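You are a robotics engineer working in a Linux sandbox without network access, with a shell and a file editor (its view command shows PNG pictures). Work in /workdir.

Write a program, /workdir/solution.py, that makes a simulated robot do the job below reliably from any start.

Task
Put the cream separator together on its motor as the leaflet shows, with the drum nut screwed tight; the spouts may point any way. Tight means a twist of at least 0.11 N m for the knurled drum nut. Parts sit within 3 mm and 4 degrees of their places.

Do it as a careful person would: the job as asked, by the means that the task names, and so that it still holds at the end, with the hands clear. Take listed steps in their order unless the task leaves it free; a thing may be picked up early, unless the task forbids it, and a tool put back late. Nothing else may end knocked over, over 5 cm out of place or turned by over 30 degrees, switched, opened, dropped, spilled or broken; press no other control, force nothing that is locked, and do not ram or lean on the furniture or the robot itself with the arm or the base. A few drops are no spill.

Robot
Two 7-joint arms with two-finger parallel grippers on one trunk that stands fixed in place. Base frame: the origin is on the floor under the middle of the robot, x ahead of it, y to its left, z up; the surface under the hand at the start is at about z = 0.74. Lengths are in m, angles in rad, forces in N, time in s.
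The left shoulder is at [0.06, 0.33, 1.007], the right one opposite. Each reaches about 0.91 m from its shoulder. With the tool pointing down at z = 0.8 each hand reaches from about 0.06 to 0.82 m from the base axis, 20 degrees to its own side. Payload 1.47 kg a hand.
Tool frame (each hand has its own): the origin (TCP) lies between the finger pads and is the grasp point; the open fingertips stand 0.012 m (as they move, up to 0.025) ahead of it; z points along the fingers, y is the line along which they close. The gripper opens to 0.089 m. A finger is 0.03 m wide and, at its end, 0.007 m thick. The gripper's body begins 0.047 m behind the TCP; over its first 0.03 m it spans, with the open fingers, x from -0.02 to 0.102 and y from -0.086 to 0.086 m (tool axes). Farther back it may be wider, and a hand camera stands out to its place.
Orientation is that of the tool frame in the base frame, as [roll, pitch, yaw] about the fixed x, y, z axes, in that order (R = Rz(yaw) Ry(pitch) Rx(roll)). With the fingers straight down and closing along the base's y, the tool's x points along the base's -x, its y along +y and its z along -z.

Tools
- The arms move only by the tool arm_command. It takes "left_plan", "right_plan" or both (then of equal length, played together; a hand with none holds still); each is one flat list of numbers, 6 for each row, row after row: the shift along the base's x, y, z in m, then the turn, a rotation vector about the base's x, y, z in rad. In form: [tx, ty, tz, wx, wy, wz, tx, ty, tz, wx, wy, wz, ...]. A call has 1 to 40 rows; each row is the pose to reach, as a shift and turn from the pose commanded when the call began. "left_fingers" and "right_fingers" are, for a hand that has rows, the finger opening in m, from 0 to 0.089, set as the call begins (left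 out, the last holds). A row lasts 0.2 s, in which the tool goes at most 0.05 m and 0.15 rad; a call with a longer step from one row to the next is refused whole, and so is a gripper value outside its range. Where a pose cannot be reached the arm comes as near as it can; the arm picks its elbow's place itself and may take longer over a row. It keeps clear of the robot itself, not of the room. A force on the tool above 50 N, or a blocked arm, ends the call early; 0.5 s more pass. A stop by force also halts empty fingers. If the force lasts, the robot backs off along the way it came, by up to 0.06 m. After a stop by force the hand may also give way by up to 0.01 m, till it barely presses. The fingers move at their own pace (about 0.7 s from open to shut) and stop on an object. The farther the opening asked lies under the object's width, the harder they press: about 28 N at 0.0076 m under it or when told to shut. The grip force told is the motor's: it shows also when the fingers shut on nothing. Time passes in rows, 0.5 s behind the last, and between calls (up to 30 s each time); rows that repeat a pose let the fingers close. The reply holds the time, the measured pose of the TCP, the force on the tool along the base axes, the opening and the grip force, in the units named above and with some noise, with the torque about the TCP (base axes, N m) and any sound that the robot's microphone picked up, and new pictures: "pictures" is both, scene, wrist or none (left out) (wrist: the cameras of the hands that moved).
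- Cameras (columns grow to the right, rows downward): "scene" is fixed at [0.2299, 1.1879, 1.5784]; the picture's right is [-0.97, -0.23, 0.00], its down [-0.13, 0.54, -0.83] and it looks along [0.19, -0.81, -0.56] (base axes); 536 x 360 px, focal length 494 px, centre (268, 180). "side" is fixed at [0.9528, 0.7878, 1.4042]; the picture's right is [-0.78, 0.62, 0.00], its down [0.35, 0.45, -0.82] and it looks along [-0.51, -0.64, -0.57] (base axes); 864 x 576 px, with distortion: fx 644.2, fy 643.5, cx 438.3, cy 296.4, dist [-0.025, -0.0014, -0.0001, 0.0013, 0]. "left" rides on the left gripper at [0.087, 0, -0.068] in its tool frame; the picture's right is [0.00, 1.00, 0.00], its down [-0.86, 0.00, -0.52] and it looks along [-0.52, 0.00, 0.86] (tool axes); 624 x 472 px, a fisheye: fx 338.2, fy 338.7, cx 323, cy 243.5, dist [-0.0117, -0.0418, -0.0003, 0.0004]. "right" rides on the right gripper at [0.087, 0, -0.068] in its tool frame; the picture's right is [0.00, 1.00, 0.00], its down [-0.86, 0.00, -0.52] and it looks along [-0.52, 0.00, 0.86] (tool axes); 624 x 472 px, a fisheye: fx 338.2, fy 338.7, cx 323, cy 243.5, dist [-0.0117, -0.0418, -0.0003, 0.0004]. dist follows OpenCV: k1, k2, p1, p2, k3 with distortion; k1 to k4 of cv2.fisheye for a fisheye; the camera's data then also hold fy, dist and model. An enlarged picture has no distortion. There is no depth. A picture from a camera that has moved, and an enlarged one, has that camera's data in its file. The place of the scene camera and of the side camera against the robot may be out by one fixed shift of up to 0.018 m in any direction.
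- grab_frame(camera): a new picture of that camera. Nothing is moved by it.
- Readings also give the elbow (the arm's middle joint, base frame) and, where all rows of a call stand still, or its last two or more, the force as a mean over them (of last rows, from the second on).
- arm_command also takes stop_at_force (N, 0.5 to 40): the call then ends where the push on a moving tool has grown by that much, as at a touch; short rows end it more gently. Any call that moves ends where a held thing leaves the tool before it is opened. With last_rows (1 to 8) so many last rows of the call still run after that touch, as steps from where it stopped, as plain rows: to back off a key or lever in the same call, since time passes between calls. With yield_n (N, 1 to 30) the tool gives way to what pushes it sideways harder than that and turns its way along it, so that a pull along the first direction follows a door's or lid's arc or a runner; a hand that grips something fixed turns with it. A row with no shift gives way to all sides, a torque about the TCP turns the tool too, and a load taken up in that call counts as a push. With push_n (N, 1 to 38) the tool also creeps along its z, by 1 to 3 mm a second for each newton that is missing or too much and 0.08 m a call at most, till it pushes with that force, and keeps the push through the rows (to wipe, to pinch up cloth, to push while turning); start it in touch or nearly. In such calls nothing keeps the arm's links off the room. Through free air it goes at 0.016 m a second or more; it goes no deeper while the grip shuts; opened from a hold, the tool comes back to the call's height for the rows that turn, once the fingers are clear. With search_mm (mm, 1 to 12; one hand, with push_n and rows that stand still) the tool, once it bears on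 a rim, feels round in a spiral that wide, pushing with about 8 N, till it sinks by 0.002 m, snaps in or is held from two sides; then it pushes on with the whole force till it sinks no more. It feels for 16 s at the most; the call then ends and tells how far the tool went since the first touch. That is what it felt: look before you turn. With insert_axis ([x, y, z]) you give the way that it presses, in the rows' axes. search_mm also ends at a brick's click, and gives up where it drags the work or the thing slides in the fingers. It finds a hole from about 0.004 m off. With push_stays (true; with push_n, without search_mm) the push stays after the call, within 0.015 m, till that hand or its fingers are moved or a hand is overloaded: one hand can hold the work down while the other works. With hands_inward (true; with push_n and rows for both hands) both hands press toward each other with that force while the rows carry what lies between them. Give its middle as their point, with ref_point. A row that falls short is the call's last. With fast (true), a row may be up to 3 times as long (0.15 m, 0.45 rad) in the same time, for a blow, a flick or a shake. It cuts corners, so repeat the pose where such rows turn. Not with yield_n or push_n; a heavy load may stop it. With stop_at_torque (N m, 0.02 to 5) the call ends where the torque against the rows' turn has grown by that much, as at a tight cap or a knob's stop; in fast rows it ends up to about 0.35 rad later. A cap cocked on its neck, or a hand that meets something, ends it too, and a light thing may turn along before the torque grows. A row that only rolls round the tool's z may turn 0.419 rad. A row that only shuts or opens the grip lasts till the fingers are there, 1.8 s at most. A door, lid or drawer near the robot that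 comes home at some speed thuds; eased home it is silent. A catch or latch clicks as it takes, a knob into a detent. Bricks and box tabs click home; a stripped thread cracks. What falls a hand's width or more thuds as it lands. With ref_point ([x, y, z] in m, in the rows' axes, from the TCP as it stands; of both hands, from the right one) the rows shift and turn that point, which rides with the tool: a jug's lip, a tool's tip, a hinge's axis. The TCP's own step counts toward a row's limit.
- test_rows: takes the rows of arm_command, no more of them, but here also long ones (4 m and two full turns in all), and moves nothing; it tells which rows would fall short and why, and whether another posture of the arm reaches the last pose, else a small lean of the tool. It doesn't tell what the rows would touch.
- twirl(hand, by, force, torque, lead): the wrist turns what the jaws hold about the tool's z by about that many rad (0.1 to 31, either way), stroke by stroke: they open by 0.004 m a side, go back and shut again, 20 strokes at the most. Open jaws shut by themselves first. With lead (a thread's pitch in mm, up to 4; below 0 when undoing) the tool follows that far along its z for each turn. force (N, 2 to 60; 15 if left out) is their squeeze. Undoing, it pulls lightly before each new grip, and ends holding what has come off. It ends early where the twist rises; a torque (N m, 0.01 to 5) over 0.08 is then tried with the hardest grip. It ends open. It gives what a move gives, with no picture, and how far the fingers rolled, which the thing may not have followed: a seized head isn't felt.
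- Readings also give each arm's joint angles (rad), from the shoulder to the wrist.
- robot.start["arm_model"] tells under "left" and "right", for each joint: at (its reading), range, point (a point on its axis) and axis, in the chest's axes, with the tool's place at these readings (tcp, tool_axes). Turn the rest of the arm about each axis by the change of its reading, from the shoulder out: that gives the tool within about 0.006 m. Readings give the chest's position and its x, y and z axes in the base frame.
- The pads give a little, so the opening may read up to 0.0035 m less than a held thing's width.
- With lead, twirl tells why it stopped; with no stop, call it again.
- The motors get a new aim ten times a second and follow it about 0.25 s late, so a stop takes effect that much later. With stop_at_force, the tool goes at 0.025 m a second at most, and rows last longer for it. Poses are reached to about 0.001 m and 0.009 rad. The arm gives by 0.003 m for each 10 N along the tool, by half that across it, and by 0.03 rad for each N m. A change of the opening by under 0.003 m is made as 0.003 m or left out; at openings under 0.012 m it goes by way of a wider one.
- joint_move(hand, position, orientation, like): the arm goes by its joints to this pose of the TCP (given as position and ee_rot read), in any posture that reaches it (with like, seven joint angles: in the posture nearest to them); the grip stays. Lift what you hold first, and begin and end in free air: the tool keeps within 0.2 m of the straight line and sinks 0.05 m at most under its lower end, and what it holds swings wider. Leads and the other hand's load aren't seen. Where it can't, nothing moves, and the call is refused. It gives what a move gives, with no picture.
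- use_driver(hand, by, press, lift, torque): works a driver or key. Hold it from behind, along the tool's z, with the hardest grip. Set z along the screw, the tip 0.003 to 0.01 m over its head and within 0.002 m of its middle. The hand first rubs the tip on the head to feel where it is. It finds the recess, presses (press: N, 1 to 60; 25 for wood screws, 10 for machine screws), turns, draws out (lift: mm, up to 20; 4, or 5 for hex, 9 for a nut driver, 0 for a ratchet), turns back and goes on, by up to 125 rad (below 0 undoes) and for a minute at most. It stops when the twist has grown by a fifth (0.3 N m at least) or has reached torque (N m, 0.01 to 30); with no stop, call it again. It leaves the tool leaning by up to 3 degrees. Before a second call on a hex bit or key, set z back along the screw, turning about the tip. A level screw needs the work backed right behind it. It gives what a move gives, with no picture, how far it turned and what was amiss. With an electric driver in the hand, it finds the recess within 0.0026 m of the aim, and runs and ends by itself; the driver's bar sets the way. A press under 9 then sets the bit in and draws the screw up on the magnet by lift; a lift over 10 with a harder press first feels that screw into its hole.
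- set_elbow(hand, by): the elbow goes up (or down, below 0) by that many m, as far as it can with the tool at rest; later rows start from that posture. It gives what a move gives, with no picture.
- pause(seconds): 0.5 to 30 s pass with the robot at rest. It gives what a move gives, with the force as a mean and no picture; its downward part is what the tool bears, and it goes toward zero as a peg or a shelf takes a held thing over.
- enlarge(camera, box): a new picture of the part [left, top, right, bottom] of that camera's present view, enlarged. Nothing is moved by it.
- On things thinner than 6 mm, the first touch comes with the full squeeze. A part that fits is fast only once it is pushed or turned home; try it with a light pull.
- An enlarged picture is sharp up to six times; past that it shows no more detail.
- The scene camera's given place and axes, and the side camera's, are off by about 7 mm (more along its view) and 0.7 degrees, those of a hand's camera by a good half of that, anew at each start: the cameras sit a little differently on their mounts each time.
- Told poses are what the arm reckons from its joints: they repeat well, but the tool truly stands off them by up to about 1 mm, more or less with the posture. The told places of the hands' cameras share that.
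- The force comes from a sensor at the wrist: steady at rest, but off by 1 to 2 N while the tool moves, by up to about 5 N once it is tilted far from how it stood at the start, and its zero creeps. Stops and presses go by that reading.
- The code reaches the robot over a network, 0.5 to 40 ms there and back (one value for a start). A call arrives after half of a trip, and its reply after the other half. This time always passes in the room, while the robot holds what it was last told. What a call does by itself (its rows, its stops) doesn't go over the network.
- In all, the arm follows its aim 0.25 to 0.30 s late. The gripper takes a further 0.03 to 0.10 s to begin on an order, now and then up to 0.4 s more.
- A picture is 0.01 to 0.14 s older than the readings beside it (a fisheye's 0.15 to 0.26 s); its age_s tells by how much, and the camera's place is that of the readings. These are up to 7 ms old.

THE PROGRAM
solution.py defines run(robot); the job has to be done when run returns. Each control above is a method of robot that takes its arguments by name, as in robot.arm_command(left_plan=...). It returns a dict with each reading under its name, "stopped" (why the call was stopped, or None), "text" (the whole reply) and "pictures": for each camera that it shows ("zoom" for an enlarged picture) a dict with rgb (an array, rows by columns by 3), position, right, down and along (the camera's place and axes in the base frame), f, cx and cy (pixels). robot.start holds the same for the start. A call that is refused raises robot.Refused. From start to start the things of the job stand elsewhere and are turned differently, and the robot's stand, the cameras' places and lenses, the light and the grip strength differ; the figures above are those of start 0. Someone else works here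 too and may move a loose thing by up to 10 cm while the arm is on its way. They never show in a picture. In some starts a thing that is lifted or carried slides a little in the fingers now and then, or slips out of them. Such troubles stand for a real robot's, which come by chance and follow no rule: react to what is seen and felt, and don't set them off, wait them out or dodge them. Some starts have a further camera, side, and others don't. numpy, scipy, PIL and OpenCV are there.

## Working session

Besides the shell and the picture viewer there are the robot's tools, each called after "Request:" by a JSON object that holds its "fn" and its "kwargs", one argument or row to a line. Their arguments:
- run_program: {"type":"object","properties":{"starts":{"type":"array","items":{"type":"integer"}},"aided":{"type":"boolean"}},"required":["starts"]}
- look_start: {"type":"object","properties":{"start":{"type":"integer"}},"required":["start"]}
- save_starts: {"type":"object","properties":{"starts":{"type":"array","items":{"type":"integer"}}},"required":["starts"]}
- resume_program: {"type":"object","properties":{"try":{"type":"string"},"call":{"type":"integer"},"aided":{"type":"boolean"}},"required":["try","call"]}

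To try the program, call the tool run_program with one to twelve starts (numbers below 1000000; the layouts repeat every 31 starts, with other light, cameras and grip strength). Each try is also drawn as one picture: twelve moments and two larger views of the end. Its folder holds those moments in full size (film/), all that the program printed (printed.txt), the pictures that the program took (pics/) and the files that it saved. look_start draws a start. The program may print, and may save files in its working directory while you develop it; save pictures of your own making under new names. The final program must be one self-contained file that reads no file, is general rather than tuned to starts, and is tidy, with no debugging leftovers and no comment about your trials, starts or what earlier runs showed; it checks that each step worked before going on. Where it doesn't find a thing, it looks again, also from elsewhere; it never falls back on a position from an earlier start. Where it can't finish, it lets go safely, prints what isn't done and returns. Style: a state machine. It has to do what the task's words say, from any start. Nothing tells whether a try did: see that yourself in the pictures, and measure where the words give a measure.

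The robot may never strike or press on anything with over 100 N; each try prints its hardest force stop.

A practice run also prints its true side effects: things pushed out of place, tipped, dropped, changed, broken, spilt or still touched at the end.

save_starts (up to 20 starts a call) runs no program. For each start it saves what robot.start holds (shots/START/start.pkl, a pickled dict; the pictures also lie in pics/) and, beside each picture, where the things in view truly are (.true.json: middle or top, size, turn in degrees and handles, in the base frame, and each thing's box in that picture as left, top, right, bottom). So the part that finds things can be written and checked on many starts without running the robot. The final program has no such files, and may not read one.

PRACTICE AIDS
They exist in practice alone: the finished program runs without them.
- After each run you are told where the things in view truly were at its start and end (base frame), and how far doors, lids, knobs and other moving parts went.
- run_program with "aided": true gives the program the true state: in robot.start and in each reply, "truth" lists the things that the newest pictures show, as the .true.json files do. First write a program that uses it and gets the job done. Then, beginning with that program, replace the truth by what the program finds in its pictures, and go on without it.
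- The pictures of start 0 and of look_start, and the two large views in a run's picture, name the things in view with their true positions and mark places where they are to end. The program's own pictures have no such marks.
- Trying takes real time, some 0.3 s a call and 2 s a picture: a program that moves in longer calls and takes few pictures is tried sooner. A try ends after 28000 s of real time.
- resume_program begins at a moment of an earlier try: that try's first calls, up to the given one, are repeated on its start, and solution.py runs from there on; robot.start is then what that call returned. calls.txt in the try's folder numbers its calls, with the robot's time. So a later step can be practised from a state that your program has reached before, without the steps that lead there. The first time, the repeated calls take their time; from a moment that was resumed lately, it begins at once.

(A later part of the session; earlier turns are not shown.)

```bash
cd /workdir && cat dev/p3_bench.py
```

```text
# ------------------------------------------------------------------ the table

def posts(body):
    """Upright tubes (x, y, inner radius, outer radius, top) that enclose a body and all under it."""
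    outer, z = body.shape.marks(6 * MM).T
    inner = 0 * outer
    if body.tilt < 0.06:
        radii = np.arange(0.5 * MM, body.shape.radius, MM)
        roof = np.maximum(body.shape.roof(radii), 0)
        firsts = np.flatnonzero(np.diff(roof // (5 * MM), prepend=-1))
        inner, outer, z = radii[firsts], np.maximum.reduceat(radii, firsts), np.maximum.reduceat(roof, firsts)
    x, y, z = (body.foot + np.outer(z, body.axis)).T
    tubes = [*np.c_[x, y, inner - MM, outer + 1.5 * MM, z + outer * np.sin(body.tilt)]]
    tubes += [[x, y, 0, 0.011, z + 0.011] for x, y, z in pipe_points(body)]
    if body.shape is MOTOR:
        tubes += [[*(body.foot + far * heading(bearing))[:2], 0, radius, TABLE + top]
                  for bearing in np.radians([0, 60, 180, -60]) for far, radius, top in BRACKET]
    return np.array(tubes)


def pipe_points(body):
    if body.pipe is None:
        return np.zeros((0, 3))
    return body.at(PIPE_HEIGHT) + np.outer(np.linspace(0.065, body.shape.pipe - 0.005, 5), heading(body.pipe))


def postures(shape):
    """The ways in which a fallen body may rest, with its middle at the origin,
    each with whether it rests so on the bare table."""
    most = 1.0 if shape not in GIRTHS else np.pi / 2 if shape in (NUT, FLOAT) else np.pi
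    resting = shape.resting_tilts()
    for tilt in sorted({*resting, *np.arange(0.2, most, 0.22)}):
        if tilt < most + 0.01:
            for a in np.linspace(0, 2 * np.pi, int(26 * abs(np.sin(tilt))) + 1, endpoint=False):
                axis = np.sin(tilt) * heading(a) + np.cos(tilt) * UP
                yield Body(shape, -axis * shape.height / 2, axis), tilt in resting


def find(views, shape):
    """A large thing that stands anywhere in front of the robot, or None."""
    corner, where = np.array([0.25, -0.42]), np.ones((9 * TILE, 14 * TILE), bool)
    scores = sweep(views, Body(shape, TABLE * UP), corner, where, [])
    body = Body(shape, [*corner + CELL * np.array(np.unravel_index(scores.argmax(), scores.shape)), TABLE])
    return body if scores.max() > CLEAR else None


class Bench:
    """What stands on the table, and how far a hand stays clear of it."""
    AREA, TILES = np.array([0.30, 0.69]), (12, 23)
    SLOPE = np.radians(60)                      # of what rises behind the table
    SHELF = np.array([-0.48, -0.395, 0.67])     # from the motor to the room's wall shelf, which hangs beyond that

    def __init__(self, motor):
        self.motor, self.stack, self.loose, self.doubted = motor, [motor], [], []
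        self.corner = motor.foot[:2] - self.AREA
        self.xs, self.ys = (c + CELL * np.arange(n * TILE) for c, n in zip(self.corner, self.TILES))
        self.table = np.ones((len(self.xs), len(self.ys)), bool)
        self.back, self.sides = np.full(len(self.ys), np.inf), (-np.inf, np.inf)
        self.enclosures = {}

    @property
    def bodies(self):
        return self.stack + self.loose

    @property
    def top(self):
        return max(body.at(body.shape.height)[2] for body in self.stack)

    def place_motor(self, foot):
        self.motor = self.stack[0] = Body(MOTOR, foot)

    def others(self, body):
        """The bodies that may hide some of this one."""
        return [other for other in self.bodies
                if other is not body and apart(other.foot, body.foot) < 0.25]

    def map_table(self, views):
        """Finds the bare table, its two ends, and what rises behind it."""
        cells = np.c_[grid(self.xs, self.ys), np.full(self.table.size, TABLE)]
        table, other, covered = np.zeros((3, self.table.size), bool)
        for view in views:
            shown = view.sample(open_pixels(view), cells) > 0
            hidden = shown & (view.sample(view.cover(self.bodies), cells) > 0)
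            colour = table_tint(view, self.motor.foot, (0.12, 0.15, 0.18, 0.21))
            alike = np.linalg.norm((view.tints(cells) - colour)[:, :2], axis=1) < 0.2
            table |= shown & ~hidden & alike
            other |= shown & ~hidden & ~alike
            covered |= hidden
        self.table = table.reshape(self.table.shape)
        blocked = ndimage.minimum_filter((~table & (other | ~covered)).reshape(self.table.shape), 19)
        blocked = ndimage.maximum_filter(blocked, 19)
        x, y = self.xs - self.motor.foot[0], self.ys - self.motor.foot[1]
        shut = blocked[np.abs(x) < 0.15].mean(0) > 0.8
        self.sides = (self.ys[shut & (y < 0)].max(initial=self.ys[0]),
                      self.ys[shut & (y > 0)].min(initial=self.ys[-1]))
        behind = np.logical_and.accumulate(blocked[::-1], 0)[::-1] & (x > 0.15)[:, None]
        self.back = ndimage.minimum_filter1d(np.where(behind, self.xs[:, None], self.xs[-1]).min(0), 31)

    def survey(self, views, shapes, least):
        """Finds the loose things of these shapes that stand upright and score at least so, the large ones first."""
        self.loose = []
        self.map_table(views)
        for shape in sorted(set(shapes), key=lambda s: (s is BLOCK, -s.radius, s.name)):
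            amid = ndimage.uniform_filter(self.table * 1.0, int((2 * shape.radius + 0.04) / CELL)) > 0.2
            scores = sweep(views, Body(shape, TABLE * UP), self.corner, amid, self.bodies)
            missing = shapes.count(shape)
            for _ in range(missing + 5):
                i, j = np.unravel_index(scores.argmax(), scores.shape)
                body = self.confirm(views, Body(shape, [self.xs[i], self.ys[j], TABLE]), least)
                near = shape.radius if body else shape.radius / 2
                scores[np.hypot(*np.ix_(self.xs - self.xs[i], self.ys - self.ys[j])) < near] = 0
                if body:
                    self.loose.append(body)
                    missing -= 1
                if not missing:
                    break
        self.map_table(views)

    def confirm(self, views, body, least):
        """The body as the picture that shows it best places it, or None."""
        others = self.others(body)
        if any(apart(body.foot, other.foot) < 0.8 * (body.shape.radius + other.shape.radius) for other in others) \
                or any(m.shape is body.shape and apart(body.foot, m.foot) < 0.012 for m in self.doubted):
            return None
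        view = max(views, key=lambda v: rate(v, body, others)[1] ** 2 / v.pixel(body.foot))
        body = locate(view, body, 6 * MM, others)
        if body.score < least or not has_tint(view, body, others):
            return None
        if body.shape.pipe:
            body.pipe = pipe_bearing(views, body, others)[0]
        return body

    def seek(self, views, shape, around):
        """A body that has fallen near this place and rests there in any way, or None."""
        found = []
        for body in self.guesses([view.without(self.bodies) for view in views], shape, around):
            others = self.others(body)
            view = max(views, key=lambda v: rate(v, body, others)[1])
            moves = doubts(body, 4 * MM, 4 * MM, 0.15)
            fits = [refine(views, start, moves, body.middle, others, widths=(4, 3, 2, 1.5, 1.2, 1))
                    for start in (body, scan(view, body, moves, body.middle, others))]
            found += [body for body in fits if body.points()[:, 2].min() > TABLE - 4 * MM
                      and has_tint(view, body, others)
                      and not any(o.shape is shape and np.linalg.norm(o.middle - body.middle) < 5 * MM for o in others)]
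        body = max(found, key=lambda body: body.score, default=None)
        if body is None or body.score < CLEAR:
            return None
        if shape.pipe:
            body.pipe = pipe_bearing(views, body, self.others(body))[0]
        return body

    def guesses(self, views, shape, around, count=24):
        """The poses that best fit the pictures, of all in which the body touches what is under it."""
        cells = grid(self.xs, self.ys)
        ground = np.full(len(cells), TABLE)
        for body in self.bodies:
            ground = np.maximum(ground, body.foot[2] + body.shape.roof(np.hypot(*(cells - body.foot[:2]).T)))
            for point in pipe_points(body):
                under = np.hypot(*(cells - point[:2]).T) < 0.009
                ground[under] = np.maximum(ground[under], point[2] + 0.008)
        ground = ground.reshape(self.table.shape)
        slack = max(2.5 * MM, 0.08 * max(shape.radius, shape.height))
        tiles = around[:2] + grid(*[span(0.1, 0.1)] * 2)[:, None] + grid(*[span(0.048, 1.6 * slack)] * 2)
        ranked = []
        for body, rests in postures(shape):
            points = body.points()[::3]
            for places in tiles:
                under = np.round((places[:, None] + points[:, :2] - self.corner) / CELL).astype(int)
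                i, j = np.clip(under, 0, np.array(ground.shape) - 1).transpose(2, 0, 1)
                shifts = np.c_[places, (ground[i, j] - points[:, 2]).max(1)]
                shifts = shifts[rests | (ground[i, j].max(1) > TABLE)]
                if len(shifts):
                    scores, shares = np.mean([glance(view, body, shifts, slack) for view in views], 0)
                    scores = scores / np.maximum(shares, 0.6)
                    ranked.append((scores.max(), body.moved(shifts[scores.argmax()])))
        return [body for _, body in sorted(ranked, key=lambda entry: -entry[0])[:count]]

    def free_spots(self, shape, near):
        """Places of bare table where a body would have room, the best first:
        those that are far from other things and not far from `near`."""
        spots = self.motor.foot + grid(span(0.12, 0.04) - 0.03, span(0.44, 0.04), [0])
        reach = max(shape.radius, shape.pipe)
        bare = ndimage.uniform_filter(self.table * 1.0, int((2 * reach + 0.04) / CELL))
        bare = bare[tuple(np.round((spots[:, :2] - self.corner) / CELL).astype(int).T)] > 0.7
        room = np.min([np.hypot(*(spots - other.middle).T[:2]) - max(other.shape.radius, other.shape.pipe)
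                       - 0.03 * (other in self.stack) for other in self.bodies], 0) - reach
        order = np.argsort(0.2 * np.hypot(*(spots - near).T[:2]) - np.minimum(room, 0.12))
        return [spots[k] for k in order if bare[k] and room[k] > 0.01]

    def as_known(self, view, part):
        """Whether the loose things round a part still stand where they were seen."""
        for body in self.others(part):
            others = self.others(body)
            if body in self.loose and rate(view, body, others)[1] > 0.8 \
                    and relocate(view, body, 6 * MM, others).score < 0.6 * body.score:
                return False
        return True

    def clearance(self, balls, without=()):
        """The least gap between the balls and the things, the table, its ends, what is behind it, and the shelf."""
        for body in self.bodies:
            if body not in self.enclosures:
                self.enclosures[body] = posts(body)
        tubes = np.vstack([[0, 0, 0, 0, -np.inf]] + [self.enclosures[b] for b in self.bodies if b not in without]).T
        x, y, z, radius, disc = balls.T[:, :, None]
        far = np.hypot(x - tubes[0], y - tubes[1])
        aside = np.maximum(tubes[2] - far, far - tubes[3]) - disc
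        things = np.hypot(np.maximum(aside, 0), np.maximum(z - tubes[4], 0)) - radius
        ends = np.minimum(y - self.sides[0], self.sides[1] - y) - radius - disc
        behind = (np.interp(y, self.ys, self.back) - x - disc) * np.sin(self.SLOPE) \
            + (z - TABLE) * np.cos(self.SLOPE) - radius
        shelf = np.linalg.norm(np.maximum((balls[:, :3] - self.motor.foot - self.SHELF) * [1, 1, -1], 0), axis=1)
        return min(things.min(), ends.min(), behind.min(), (shelf - balls[:, 3]).min(),
                   (z - TABLE - radius)[PADS:].min())


# ------------------------------------------------------------------ the leaflet's steps

@dataclass
class Step:
    """How a part is held and where it goes.  Given in mm; heights are those of
    its foot over the table."""
    shape: Shape
    seat: float         # its height when it is home
    meets: float        # its height where it first comes to a close fit
    guided: float       # its height under which it may be let go
    width: float        # its width between the pads
    gap: float          # the fingers' opening on the way down to it
    tips: float         # height of the fingertips over its foot
    rise: float         # how much higher they stay for each unit of the hand's slant
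    aside: float = 0    # how far off its axis it is held
    along: float = 8    # how far toward the pads' lower corner a slanting hand holds it
    play: float = 2.2   # how far off the motor's axis it may be left

    def __post_init__(self):
        for field in fields(self)[1:]:
            setattr(self, field.name, getattr(self, field.name) * MM)

    @property
    def home(self):
        return NUT_HOME if self.shape is NUT else self.seat

    @property
    def sides(self):
        """The sides of its axis on which it may be held."""
        return (1, -1) if self.aside else (0,)

    def grip(self, body, phi, lean, side=0):
        """The tool's place and axes for holding the body."""
        axes = righting(UP, body.axis) @ attitude(phi, lean)
        along = self.along * np.clip(lean / 0.15, -1, 1)
        tips = body.at(self.tips + self.rise * abs(np.tan(lean)))
        return tips + axes @ [along, side * self.aside, -fingertip(self.width)], axes

    def hover(self, body):
        """The way from that grip to where the hand stops to look."""
        return body.axis * (max(TABLE + 0.095, body.rings()[:, 2].max() + 0.025) - body.at(self.tips)[2])

    def lowest_tip(self, axes):
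        """The height of the fingertips' lowest corner over the TCP."""
        outer = self.gap / 2 + 0.007
        return (grid([-0.016, 0.016], [-outer, outer], [fingertip(self.width)]) @ axes[2]).min()


class Crosswise(Step):
    """The grip for a part that has fallen over: across its girth, with the fingers
    closing level.  `lean` is the hand's from the vertical, and `side` moves it along the pads."""

    def __init__(self, shape):
        width = 2 * shape.radius / MM
        super().__init__(shape, 0, 0, 0, width, min(width + 18, 89), GIRTHS[shape], 0)

    @property
    def sides(self):
        return 0, 1, -1

    def grip(self, body, phi, lean, side=0):
        if np.sin(body.tilt) > 0.1:
            phi += wrapped(2 * (np.arctan2(*body.axis[1::-1]) - phi)) / 2
        axes = attitude(phi, lean)
        position = body.at(self.tips) + axes @ [side * 9 * MM, 0, 6 * MM - fingertip(self.width)]
        return position + np.clip(TABLE + 2 * MM - position[2] - self.lowest_tip(axes), 0, 5 * MM) * UP, axes

    def hover(self, body):
        return UP * np.linalg.norm(super().hover(body))


STEPS = [
    Step(BASE, 64.2, 88, 69, 18.2, 42, 48, 0),
< truncated lines 292-311 >
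...oulder


# ------------------------------------------------------------------ planning

@dataclass
class Plan:
    """Which arm takes a body, how it leans, and where its camera is at both
    ends.  With `shift`, the body is only put elsewhere on the table."""
    step: Step
    body: Body
    arm: Arm
    lean: float
    side: int
    pick: float
    place: float
    cost: float
    shift: bool = False


def repeats(failed, arm, side, pick):
    """The added cost of a grip that is like those that failed."""
    return 1.5 * sum(p.arm is arm and p.side == side and abs(wrapped(p.pick - pick)) < 0.5 for p in failed)


class Planner:
    """Chooses poses and routes that the arms reach and that touch nothing."""
    LEANS = (0, 0.15, -0.15, 0.3, -0.3, 0.42, -0.42, 0.52, -0.52, 0.62, -0.62, -0.75)
    LEVELS = 0.85 + 0.035 * np.arange(10)

    def __init__(self, arms, bench, least_room=2.5 * MM):
        self.arms, self.bench, self.least_room = arms, bench, least_room
        self.parked = {arm: arm.chain.balls(arm.chain.solve(*arm.parking), 0.089) for arm in arms}

    def other(self, arm):
        return self.arms[1 - self.arms.index(arm)]

    def strain(self, arm, position, axes, opening, without=()):
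        """How awkward a pose is; infinite where it will not do."""
        joints = arm.chain.solve(position, axes)
        if joints is None:
            return np.inf
        balls = arm.chain.balls(joints, opening)
        room = min(self.bench.clearance(balls, without), gap_between(balls, self.parked[self.other(arm)]) - 0.03)
        if room < self.least_room:
            return np.inf
        return 3 * max(0, 1 - room / 0.03) ** 2 + 2 * max(0, 1.1 - joints[3]) + 0.03 * joints[6] ** 2

    def grip_strain(self, arm, step, position, axes, away, without):
        """The strain of a pose at a part, and of the pose that way from it."""
        if position[2] + step.lowest_tip(axes) < TABLE + MM:
            return np.inf
        strain = self.strain(arm, position, axes, step.gap, without)
        return strain if strain == np.inf else strain + self.strain(arm, position + away, axes, step.gap, without)

    def options(self, arm, step, body, lean, side, away, without):
        """The strain of holding the body, for each side of the camera that will do."""
        out = []
        for phi in arm.chain.bearing(body.foot) + span(2.4, 0.3):
            position, axes = step.grip(body, phi, lean, side)
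            if body.pipe is None or side * axes[:, 1] @ heading(body.pipe) < 0.7:
                out.append((self.grip_strain(arm, step, position, axes, away, without), phi))
        return [option for option in out if option[0] < np.inf]

    def pipe_strain(self, body, turned):
        """How much a spout's pipe, once on the motor, would be in the way."""
        if body.pipe is None:
            return 0
        pipe = body.pipe + turned
        end = self.bench.motor.foot + body.shape.pipe * heading(pipe)
        near = min([apart(end, b.foot) - b.shape.radius for b in self.bench.loose
                    if b is not body and b.shape is not BLOCK], default=1)
        crossed = any(b.pipe is not None and abs(wrapped(b.pipe - pipe)) < 0.5 for b in self.bench.stack)
        return 3 * max(0, 1 - near / 0.11) + 2 * crossed

    def plan(self, step, body, failed, shift=False):
        """The easiest way to take the body to its seat, or only to pick it up, that is unlike those that failed."""
        bench, best, least = self.bench, None, np.inf
        seated = Body(step.shape, bench.motor.foot + UP * step.guided)
        lift = (bench.top + 0.02 - seated.foot[2]) * UP
        for lean in self.LEANS if body.tilt < 0.8 else ():
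            effort = 2 * abs(lean) + 4 * lean ** 2
            for arm, side in itertools.product(self.arms, step.sides):
                far = 0.5 * apart(arm.chain.shoulder, body.foot)
                if effort + far >= least or far > 0.45:
                    continue
                picks = places = self.options(arm, step, body, lean, side, step.hover(body), [body])
                if picks and not shift:
                    places = self.options(arm, step, seated, lean, side, lift, bench.stack + [body])
                for (first, pick), (second, place) in itertools.product(picks, places):
                    cost = effort + far + first + second + repeats(failed, arm, side, pick) \
                        + 0.05 * abs(place - pick) + self.pipe_strain(body, place - pick)
                    if cost < least:
                        best, least = Plan(step, body, arm, lean, side, pick, place, cost, shift), cost
        return best

    def turning(self, body, failed):
        """The way to pick up a fallen body that lets the hand turn it most nearly upright, or None."""
        step, plans = Crosswise(body.shape), []
        phis = np.arctan2(*body.axis[1::-1]) + np.linspace(0, 2 * np.pi, 2 if np.sin(body.tilt) > 0.1 else 12, False)
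        for phi, lean, side in itertools.product(phis, span(1.2, 0.1), step.sides):
            position, axes = step.grip(body, phi, lean, side)
            own = (body.points() - position) @ axes
            if gap_between(np.c_[own, np.zeros((len(own), 2))], hand_balls(step.gap)[FINGERS:]) < 2 * MM:
                continue
            tilt, drop = next(self.standings(step, own, body.axis @ axes), (np.inf, 0))[:2]
            for arm in self.arms if tilt < body.tilt - 0.3 else ():
                cost = 10 * tilt + 100 * drop + abs(side) + repeats(failed, arm, side, phi) \
                    + 0.5 * self.grip_strain(arm, step, position, axes, step.hover(body), [body])
                plans.append(Plan(step, body, arm, lean, side, phi, phi, cost, shift=True))
        return min((plan for plan in plans if plan.cost < np.inf), key=lambda plan: plan.cost, default=None)

    def standings(self, step, own, axis):
        """How a hand can stand a part on the table, from the most upright way on: the part's tilt, how
        far it is left to drop, the hand's lean and the TCP's height.  `own` and `axis` are in the tool frame."""
        slant, balls = np.arctan2(axis[0], -axis[2]), hand_balls(step.gap)[PADS:]
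        for tilt in [*np.arange(0, min(abs(slant), 1.6) + 0.01, 0.05), np.pi]:
            lean = slant - np.sign(slant) * tilt
            axes = attitude(0, lean)
            touching = -(own @ axes[2]).min()
            needed = -min(step.lowest_tip(axes) - 2 * MM, (balls[:, :3] @ axes[2] - balls[:, 3]).min() - 4 * MM)
            if abs(lean) < 1.25 and needed < touching + 0.01:
                yield tilt, max(needed - touching, 0), lean, max(needed, touching)

    def restings(self, arm, step, body, near):
        """The poses in which the arm may stand the body that it holds on a free spot of the table, the best first."""
        own, axis = (body.points() - arm.position) @ arm.axes, body.axis @ arm.axes
        spots = self.bench.free_spots(body.shape, near)[:12]
        for (tilt, _, lean, height), spot in itertools.product(self.standings(step, own, axis), spots):
            poses = []
            for phi in arm.chain.bearing(spot) + span(3.0, 0.3):
                axes = attitude(phi, lean)
                axes = axes if tilt else righting(axes @ axis) @ axes
                position = spot + height * UP - (axes @ own.mean(0)) * [1, 1, 0]
                strain = self.grip_strain(arm, step, position, axes, 0.06 * UP, ())
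                poses.append((strain + 0.2 * abs(wrapped(phi - camera_side(arm.axes))), position, axes))
            yield from (pose[1:] for pose in sorted(poses, key=lambda pose: pose[0])[:3] if pose[0] < np.inf)

    def resting(self, arm, step, body, near, load):
        """The best of those poses to which there is a way."""
        for position, axes in itertools.islice(self.restings(arm, step, body, near), 40):
            if self.route(arm, position + 0.05 * UP, axes, load):
                return position, axes
        raise Trouble(f"there is no room to put the {body.shape.name} down")

    def shifting(self, body, failed):
        """A plan that stands the body on a free spot of the table, or None."""
        plan = self.plan(next(step for step in STEPS if step.shape is body.shape), body, failed, shift=True)
        return plan or (self.turning(body, failed) if body.fallen and body.shape in GIRTHS else None)

    def making_room(self, body, failed):
        """A plan that shifts a part which is in the way of this one, or None."""
        bench = copy.copy(self.bench)
        near = [other for other in bench.others(body) if other in bench.loose and other.shape is not BLOCK]
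        near.sort(key=lambda other: apart(other.foot, body.foot) - other.shape.radius)
        for gone in [*([other] for other in near), near]:
            bench.loose = [other for other in self.bench.loose if other not in gone]
            if Planner(self.arms, bench).shifting(body, []):
                plan = next(filter(None, (self.shifting(other, failed) for other in gone)), None)
                if plan:
                    return plan
        return None

    def cramped(self, steps):
        """The parts for which the stack, as it grows by these steps, would leave the hand little room."""
        bench, found = copy.copy(self.bench), []
        ahead = Planner(self.arms, bench, least_room=9 * MM)
        for step in steps:
            found += [body for body in bench.loose if body.shape is step.shape
                      and apart(body.foot, bench.motor.foot) < 0.2 and not ahead.plan(step, body, [])]
            bench.loose = [body for body in bench.loose if body.shape is not step.shape]
            bench.stack = bench.stack + [Body(step.shape, bench.motor.foot + step.home * UP)]
        return found

    def upright(self, step, body):
        """A plan for a hand that comes straight down on a body on the stack."""
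        plans = [Plan(step, body, arm, 0, side, phi, phi, strain + apart(arm.chain.shoulder, body.foot))
                 for arm, side in itertools.product(self.arms, step.sides)
                 for strain, phi in self.options(arm, step, body, 0, side, 0.05 * UP, self.bench.stack)]
        if not plans:
            raise Trouble("neither hand can come straight down on the motor")
        return min(plans, key=lambda plan: plan.cost)

    def brakes(self, arm):
        """Poses in which the arm's shut fingers bear on the hood's shoulder from the
        side, under the sweep of the other hand; each with the way out from there."""
        options = []
        for bearing in arm.chain.bearing(arm.motor) + span(1.2, 0.2):
            for roll in (np.pi / 2, -np.pi / 2):
                axes = attitude(bearing, np.pi / 2 - 0.35) @ turn(roll * UP)
                out = unit(UP - heading(bearing))
                touch = arm.motor - 0.028 * heading(bearing) + 0.109 * UP
                position = touch + 6.5 * MM * attitude(bearing, np.pi / 2 - 0.35)[:, 0] - fingertip(0) * axes[:, 2]
                strain = sum(self.strain(arm, position + back * out, axes, 0, self.bench.stack) for back in (0, 0.06))
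                if strain < np.inf:
                    options.append((strain + 0.3 * abs(bearing - arm.chain.bearing(arm.motor)), position, axes, out))
        return [option[1:] for option in sorted(options, key=lambda option: option[0])]

    def within_reach(self, arm, position, axes):
        """The nearest place toward the arm's shoulder that it reaches, with its joint angles."""
        inward = -heading(arm.chain.bearing(position))
        for back in np.arange(10) * 0.02:
            joints = arm.chain.solve(position + back * inward, axes)
            if joints is not None and joints[3] > 0.9:
                return position + back * inward, axes, joints
        return None

    def climb(self, arm, position, axes, level, back):
        """The poses by which a hand rises to a level, having first drawn back from the stack."""
        outward = (position - self.bench.motor.foot) * [1, 1, 0]
        places = []
        if back and 0.06 < np.linalg.norm(outward) < 0.25 and position[2] < self.bench.top + 0.03:
            position = position + back * unit(outward)
            places.append(position)
        if level > position[2] + 0.01:
            places.append(np.r_[position[:2], level])
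        return [stop for stop in (self.within_reach(arm, place, axes) for place in places) if stop]

    def route(self, arm, position, axes, load=None):
        """The lowest chain of legs that leads to this pose with room to spare, or None.  A leg is the posture
        at its start, and the pose and posture at its end.  An arm that has strayed from its usual posture, and
        finds no way back into it, is given the way that its tool would take from the usual one."""
        goal = position, axes, arm.chain.solve(position, axes)
        if goal[2] is None or self.bench.clearance(arm.chain.balls(goal[2], arm.opening, load)) < 0:
            return None
        legs, usual = self.legs(arm, arm.joints, goal, load), arm.chain.solve(arm.position, arm.axes)
        if legs is None and usual is not None and np.abs(usual - arm.joints).max() > 0.3:
            return self.legs(arm, usual, goal, load)
        return legs

    def legs(self, arm, start, goal, load):
        """Tries to cross at one level, from the lowest on, and then to rise at one end only."""
        best, least = None, np.inf
        for ends, back, level in itertools.product(((1, 1), (1, 0), (0, 1)), (0, 0.04, 0.08), self.LEVELS):
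            stops = self.climb(arm, arm.position, arm.axes, ends[0] * level, back) \
                + self.climb(arm, *goal[:2], ends[1] * level, back)[::-1] + [goal]
            postures = [start] + [stop[2] for stop in stops]
            lack, room = self.lack_of_room(arm, postures, load)
            if lack <= 0 or room > 2 * MM and lack < least:
                best, least = [(posture, *stop) for posture, stop in zip(postures, stops)], lack
            if lack <= 0:
                break
        return best

    def lack_of_room(self, arm, postures, load):
        """How far a path by the joints falls short of its margin, and its least clearance."""
        other = self.other(arm)
        beside = other.chain.balls(other.joints, other.opening)
        path = np.vstack([np.linspace(a, b, int(np.abs(b - a).max() / 0.07) + 4)
                          for a, b in zip(postures, postures[1:])])
        rooms, places = [], []
        for joints in path:
            balls = arm.chain.balls(joints, arm.opening, load)
            rooms.append(min(self.bench.clearance(balls), gap_between(balls, beside)))
            places.append(balls[0, :3])
        rooms, places = np.array(rooms), np.array(places)
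        margin = np.minimum(*(rooms[end] + 0.1 * np.linalg.norm(places - places[end], axis=1) for end in (0, -1)))
        lack = np.minimum(margin, 0.025) - 4 * MM - rooms
        return lack.max(), rooms[lack > 0].min(initial=np.inf)
```

```bash
cd /workdir && sed -n 1,330p dev/p1_vision.py
```

```text
"""Puts the cream separator together on its motor, in the order of the leaflet.

Every part is a body of revolution.  The hand cameras find the parts by the
edges of their profiles, and a state machine picks, carries, seats and checks
them one by one.  Lengths are in metres and angles in radians unless marked.
"""
import copy
import itertools
from dataclasses import dataclass, fields

import cv2
import numpy as np
from scipy import ndimage, optimize, spatial
from scipy.spatial.transform import Rotation

MM = 0.001
TABLE = 0.74
UP = np.array([0.0, 0.0, 1.0])
CELL, TILE = 2.5 * MM, 24       # the search grid on the table, and the cells to a tile's side
SURE = 0.5                      # share of its edges that a picture shows of a body that is where expected
CLEAR = 0.6                     # the same for a body that might be anywhere
PIPE_HEIGHT = 17 * MM           # of a pipe's middle over its spout's foot


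def unit(v):
    return v / np.linalg.norm(v, axis=-1, keepdims=True)


def turn(vector):
    return Rotation.from_rotvec(vector).as_matrix()


def heading(angle):
    return np.array([np.cos(angle), np.sin(angle), 0.0])


def apart(a, b):
    """Distance of two points as seen from above."""
    return float(np.hypot(a[0] - b[0], a[1] - b[1]))


def grid(*axes):
    return np.stack(np.meshgrid(*axes, indexing="ij"), -1).reshape(-1, len(axes))


def span(reach, step):
    n = int(np.ceil(reach / step - 1e-9))
    return np.arange(-n, n + 1) * step


# ------------------------------------------------------------------ shapes

class Shape:
    """A body of revolution.  The profile, as (radius, height) in mm, runs up
    the outside and down the inside; `soft` names its corners that are round,
    and `pipe` is how far a pipe reaches out from its axis."""

    def __init__(self, name, tint, profile, soft=(), pipe=0):
        self.name, self.tint, self.soft, self.pipe = name, tint, soft, pipe * MM
        self.profile = np.array(profile, float) * MM
        self.radius, self.height = self.profile.max(0)
        step = np.diff(self.profile, axis=0)
        self.normals = unit(np.c_[step[:, 1], -step[:, 0]])

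    def outline(self, eye, spacing):
        """Points and tangents of the edges seen from `eye`, in its own frame."""
        points, tangents = [], []
        far, toward = np.hypot(eye[0], eye[1]) + 1e-9, np.arctan2(eye[1], eye[0])
        for i, (r, z) in enumerate(self.profile):
            a = np.linspace(0, 2 * np.pi, int(2 * np.pi * r / spacing), endpoint=False) + i
            if i in self.soft:
                before, after = (n[0] * (far * np.cos(a - toward) - r) + n[1] * (eye[2] - z)
                                 for n in (self.normals[i - 1], self.normals[i]))
                a = a[before * after < 0]
            points.append(np.c_[r * np.cos(a), r * np.sin(a), np.full(len(a), z)])
            tangents.append(np.c_[-np.sin(a), np.cos(a), np.zeros(len(a))])
        for low, high, n in zip(self.profile, self.profile[1:], self.normals):
            count = int(np.linalg.norm(high - low) / spacing)
            if n[0] < 0.1 or count == 0:
                continue
            grazing = (n[0] * low[0] - n[1] * (eye[2] - low[1])) / (n[0] * far)
            if abs(grazing) < 1:
                r, z = (low + np.outer((np.arange(count) + 0.5) / count, high - low)).T
                for a in toward + np.arccos(grazing) * np.array([1, -1]):
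                    points.append(np.outer(r, heading(a)) + np.outer(z, UP))
                    along = unit((high - low)[0] * heading(a) + (high - low)[1] * UP)
                    tangents.append(np.tile(along, (count, 1)))
        points, tangents = np.vstack(points), np.vstack(tangents)
        seen = ~self.hides(points, eye)
        return points[seen], tangents[seen]

    def hides(self, points, eye):
        """Which of the points this body hides from `eye`, in its own frame."""
        d = unit(eye - points)
        hidden = np.zeros(len(points), bool)
        for (r1, z1), (r2, z2) in zip(self.profile, self.profile[1:]):
            if z1 == z2:
                t = (z1 - points[:, 2]) / (d[:, 2] + 1e-12)
                r = np.hypot(*(points[:, :2] + t[:, None] * d[:, :2]).T)
                hidden |= (t > 0.4 * MM) & (r > min(r1, r2)) & (r < max(r1, r2))
                continue
            slope = (r2 - r1) / (z2 - z1)
            r = r1 + slope * (points[:, 2] - z1)
            a = d[:, 0] ** 2 + d[:, 1] ** 2 - (slope * d[:, 2]) ** 2 + 1e-12
            b = (points[:, :2] * d[:, :2]).sum(1) - r * slope * d[:, 2]
            square = b * b - a * ((points[:, :2] ** 2).sum(1) - r * r)
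            for sign in (1, -1):
                t = (sign * np.sqrt(np.maximum(square, 0)) - b) / a
                z = points[:, 2] + t * d[:, 2]
                hidden |= (square > 0) & (t > 0.4 * MM) & (z > min(z1, z2)) & (z < max(z1, z2))
        return hidden

    def skin(self, count=16):
        """Points spread over the faces, in its own frame."""
        area = (self.profile[:-1, 0] + self.profile[1:, 0]) \
            * np.linalg.norm(np.diff(self.profile, axis=0), axis=1)
        total = np.r_[0, np.cumsum(area)]
        share = (np.arange(count * count) + 0.5) / count ** 2 * total[-1]
        r, z = (np.interp(share, total, column) for column in self.profile.T)
        a = np.arange(len(r)) * 2.4
        return np.c_[r * np.cos(a), r * np.sin(a), z]

    def marks(self, spacing):
        """Points (radius, height) along the profile."""
        return np.vstack([np.linspace(a, b, int(np.linalg.norm(b - a) / spacing) + 2)
                          for a, b in zip(self.profile, self.profile[1:])])

    def roof(self, radii):
        """How high it rises at these distances from its axis."""
        r, z = self.marks(0.5 * MM).T
        highest = np.full(int(self.radius / MM) + 2, -np.inf)
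        np.maximum.at(highest, (r / MM).astype(int), z)
        return highest[np.minimum(radii / MM, len(highest) - 1).astype(int)]

    def resting_tilts(self):
        """The tilts at which it may lie on a flat top."""
        corners = np.vstack([self.profile, [0, self.height], [0, 0], [self.profile[0, 0], 0]])
        hull = spatial.ConvexHull(corners)
        long = np.linalg.norm(np.diff(corners[hull.simplices], axis=1)[:, 0], axis=1) > 8 * MM
        return {0.0, *np.round(np.arccos(-hull.equations[long & (hull.equations[:, 0] > -0.5), 1]), 2)}


MOTOR = Shape("motor", "pale", [
    (77, 0), (77, 6), (77.5, 12), (69.2, 48), (67, 55.4), (61, 60), (53, 60.3), (53, 92),
    (48.5, 92), (47, 90.4), (47, 60), (12, 60), (12, 64), (5, 64), (5, 84), (3.2, 88), (0, 88)],
    soft=(1, 2, 3, 4, 5, 14))
# Posts (distance from the axis, radius, height) that enclose one of its three feet, or the start of its cord.
BRACKET = np.array([(72, 17, 28), (90, 19, 9)]) * MM
BASE = Shape("drum base", "pale", [
    (0, 0), (36, 0), (36, 7.4), (32.2, 8.2), (12.5, 8.6), (12.5, 23.8), (11.7, 24.7), (9, 24.7),
    (9.1, 73.8), (7.5, 75.7), (0, 75.7)], soft=(7,))
CONE = Shape("drum cone", "pale", [
    (12, 15.5), (30.7, 0), (13, 17.4), (13, 23), (12.2, 24.2), (10.6, 24.2), (9.5, 23.2),
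    (9.5, 15.2)])
HOOD = Shape("drum hood", "pale", [
    (35.6, 0), (35.6, 29), (15.5, 49.1), (15.5, 56), (14.7, 57.1), (10.6, 57.1), (9.5, 56.1),
    (9.5, 48.3)])
NUT = Shape("drum nut", "yellow", [
    (10.5, 0), (15, 0), (15.9, 1), (15.9, 12), (15, 13), (10.5, 13), (9.5, 12), (9.5, 1), (10.5, 0)])
SKIM = Shape("skim milk spout", "blue", [
    (58, 6.5), (58, 32), (56, 32), (55, 30.7), (55, 9), (41.5, 9), (41.3, 19), (39, 18.8),
    (39, 6)], pipe=125)
CREAM = Shape("cream spout", "yellow", [
    (58, 6.5), (58, 32), (56, 32), (55, 30.7), (55, 9), (31.5, 9), (31.3, 19), (29, 18.8),
    (29, 6)], pipe=107)
CHAMBER = Shape("float chamber", "pale", [
    (58, 6), (58, 10), (36.3, 10), (36.1, 34), (33.8, 34), (33, 32.6), (33, 10), (2.8, 10)],
    soft=(4, 6))
FLOAT = Shape("float", "red", [(0, 0), (28.3, 0), (28.5, 11.6), (27, 13.1), (0, 13.1)])
HOPPER = Shape("milk hopper", "pale", [
    (41, 7), (75.1, 35.4), (75.1, 58), (73.8, 58), (73.8, 36.6), (40, 9.6), (10.8, 9.6),
    (10.2, 25.6), (7, 25.6), (5.8, 23.7), (5.8, 10)])
PLUG = Shape("hopper plug", "black", [
    (0, 0), (3.2, 0), (4.9, 2.3), (4.9, 14.5), (8, 14.5), (8, 18), (4.4, 18), (4.4, 45.5),
    (9, 45.5), (11, 47.7), (11, 61), (10.3, 62.5), (8.2, 64), (0, 64)],
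    soft=(1, 2, 3, 6, 7, 8, 9, 10, 11, 12))
BLOCK = Shape("round block", "wood", [(24, 0), (24, 19), (23.2, 20), (6.7, 20), (5.7, 19), (5.7, 5)])

# Bounds on redness, blueness and brightness, each as a logarithm against the table's.
TINTS = {"pale": ((-0.7, -0.25, -0.7), (0.0, 0.35, 1.5)),
         "yellow": ((-0.5, -1.8, -0.9), (0.25, -0.25, 1.5)),
         "blue": ((-1.3, 0.2, -0.9), (-0.3, 0.9, 1.0)),
         "red": ((0.05, -0.3, -0.2), (1.2, 0.35, 1.5)),
         "black": ((-0.6, -0.3, -2.0), (0.3, 0.35, -0.25)),
         "wood": ((-0.4, -0.35, -0.2), (-0.05, 0.05, 0.8))}


@dataclass(eq=False)
class Body:
    """A shape somewhere: `foot` is the lower end of its axis."""
    shape: Shape
    foot: np.ndarray
    axis: np.ndarray = None
    score: float = 0.0
    pipe: float = None

    def __post_init__(self):
        self.foot = np.array(self.foot, float)
        self.axis = UP if self.axis is None else unit(np.array(self.axis, float))

    @property
    def frame(self):
        x = unit(np.cross(np.eye(3)[np.argmin(np.abs(self.axis))], self.axis))
        return np.c_[x, np.cross(self.axis, x), self.axis]

    @property
    def tilt(self):
        return float(np.arccos(np.clip(self.axis[2], -1, 1)))

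    @property
    def fallen(self):
        """Whether it does not stand squarely on the table."""
        return self.tilt > 0.06 or self.foot[2] > TABLE + 3 * MM

    @property
    def middle(self):
        return self.at(self.shape.height / 2)

    def at(self, height):
        return self.foot + self.axis * height

    def moved(self, shift, twist=np.zeros(3), pivot=np.zeros(3)):
        rotation = turn(twist)
        return Body(self.shape, pivot + shift + rotation @ (self.foot - pivot),
                    rotation @ self.axis, self.score, self.pipe)

    def overturn(self):
        """Swaps its two ends."""
        self.foot, self.axis = self.at(self.shape.height), -self.axis

    def outline(self, eye, spacing):
        frame = self.frame
        points, tangents = self.shape.outline((eye - self.foot) @ frame, spacing)
        return self.foot + points @ frame.T, tangents @ frame.T

    def hides(self, points, eye):
        frame = self.frame
        return self.shape.hides((points - self.foot) @ frame, (eye - self.foot) @ frame)

    def rings(self, count=24):
        a = np.linspace(0, 2 * np.pi, count, endpoint=False)
        own = [np.c_[r * np.cos(a), r * np.sin(a), np.full(count, z)] for r, z in self.shape.profile]
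        return self.foot + np.vstack(own) @ self.frame.T

    def points(self):
        """Points all over it, and round its foot."""
        sole = self.rings()[:24] - self.shape.profile[0, 1] * self.axis
        return np.vstack([sole, self.rings(), self.foot + self.shape.skin() @ self.frame.T])


# ------------------------------------------------------------------ pictures

def fingertip(opening):
    """How far the fingertips stand ahead of the TCP."""
    return np.sqrt(0.055 ** 2 - (opening / 2 - 0.0085) ** 2) - 0.0297


def hand_boxes(opening):
    """Corners (low, high) in the tool frame of what a hand's camera sees of the hand."""
    w, tip = opening / 2, fingertip(opening)
    boxes = [((-0.03, -0.055, -0.15), (0.03, 0.055, -0.046))]
    for x, near, far, back, front in ((0.017, -0.001, 0.009, 0.042, -0.001),
                                      (0.011, 0.0, 0.017, 0.042, 0.007),
                                      (0.016, -0.01, 0.045, 0.11, 0.038)):
        boxes.append(((-x, w + near, tip - back), (x, w + far, tip - front)))
        boxes.append(((-x, -w - far, tip - back), (x, -w - near, tip - front)))
    return np.array(boxes)


class View:
    """A picture from a hand's camera.  `mount` corrects the told place of the
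    camera: a shift and a turn in the camera's own axes."""
    BINS = 8

    def __init__(self, picture, tool, opening, mount):
        self.picture, self.tool, self.opening = picture, tool, opening
        self.f, self.fy = picture["f"], picture.get("fy", picture["f"])
        self.middle = np.array([picture["cx"], picture["cy"]])
        self.fisheye = picture["dist"] if picture.get("model") == "fisheye" else None
        self.remount(mount)
        self.rgb = picture["rgb"]
        self.size = np.array(self.rgb.shape[1::-1])
        self.tone = cv2.GaussianBlur(np.sqrt(self.rgb.astype(np.float32) + 4), (0, 0), 0.7)
        self.grain = 0.02 + float(np.median(np.linalg.norm(self.gradient(1), axis=2)))
        self.glare = cv2.erode((self.rgb.min(2) > 250).astype(np.uint8), np.ones((5, 5), np.uint8))
        self.maps = {}

    def gradient(self, across):
        return cv2.Sobel(self.tone, cv2.CV_32F, across, 1 - across) / 8

    def remount(self, mount):
        axes = np.array([self.picture[k] for k in ("right", "down", "along")], float).T
        self.eye = self.picture["position"] + axes @ mount[:3]
        self.axes = axes @ turn(mount[3:])

    def project(self, points):
        c = (np.atleast_2d(points) - self.eye) @ self.axes
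        if self.fisheye is None:
            scale = 1 / np.maximum(c[:, 2], 1e-3)
        else:
            r = np.hypot(c[:, 0], c[:, 1]) + 1e-9
            t = np.arctan2(r, c[:, 2])
            bent = t * np.polyval([*self.fisheye[::-1], 1], t * t)
            scale = np.where(t < 1.25, bent, 10) / r
        return self.middle + c[:, :2] * scale[:, None] * [self.f, self.fy]

    def pixel(self, point):
        """How much a pixel covers at a point."""
        return np.linalg.norm(point - self.eye) / self.f

    def shows(self, points, pixels):
        """Which points lie in the picture and are not behind the hand."""
        good = ((pixels > 3) & (pixels < self.size - 4)).all(1)
        if self.fisheye is not None:
            good &= np.linalg.norm(pixels - self.middle, axis=1) < 0.92 * self.f
        position, axes = self.tool
        eye = (self.eye - position) @ axes
        rays = (points - position) @ axes - eye + 1e-12
        for box in hand_boxes(self.opening):
            t = (box[:, None] - eye) / rays
            enter, leave = t.min(0).max(1), t.max(0).min(1)
            good &= ~((enter < leave) & (enter < 1) & (leave > 0))
        return good

    def edges(self, body, spacing, others=()):
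        """The body's visible edge points, their pixels and their normals there,
        and what share of its outline they are."""
        points, tangents = body.outline(self.eye, spacing)
        pixels = self.project(points)
        along = unit(self.project(points + 0.1 * MM * tangents) - pixels + 1e-12)
```

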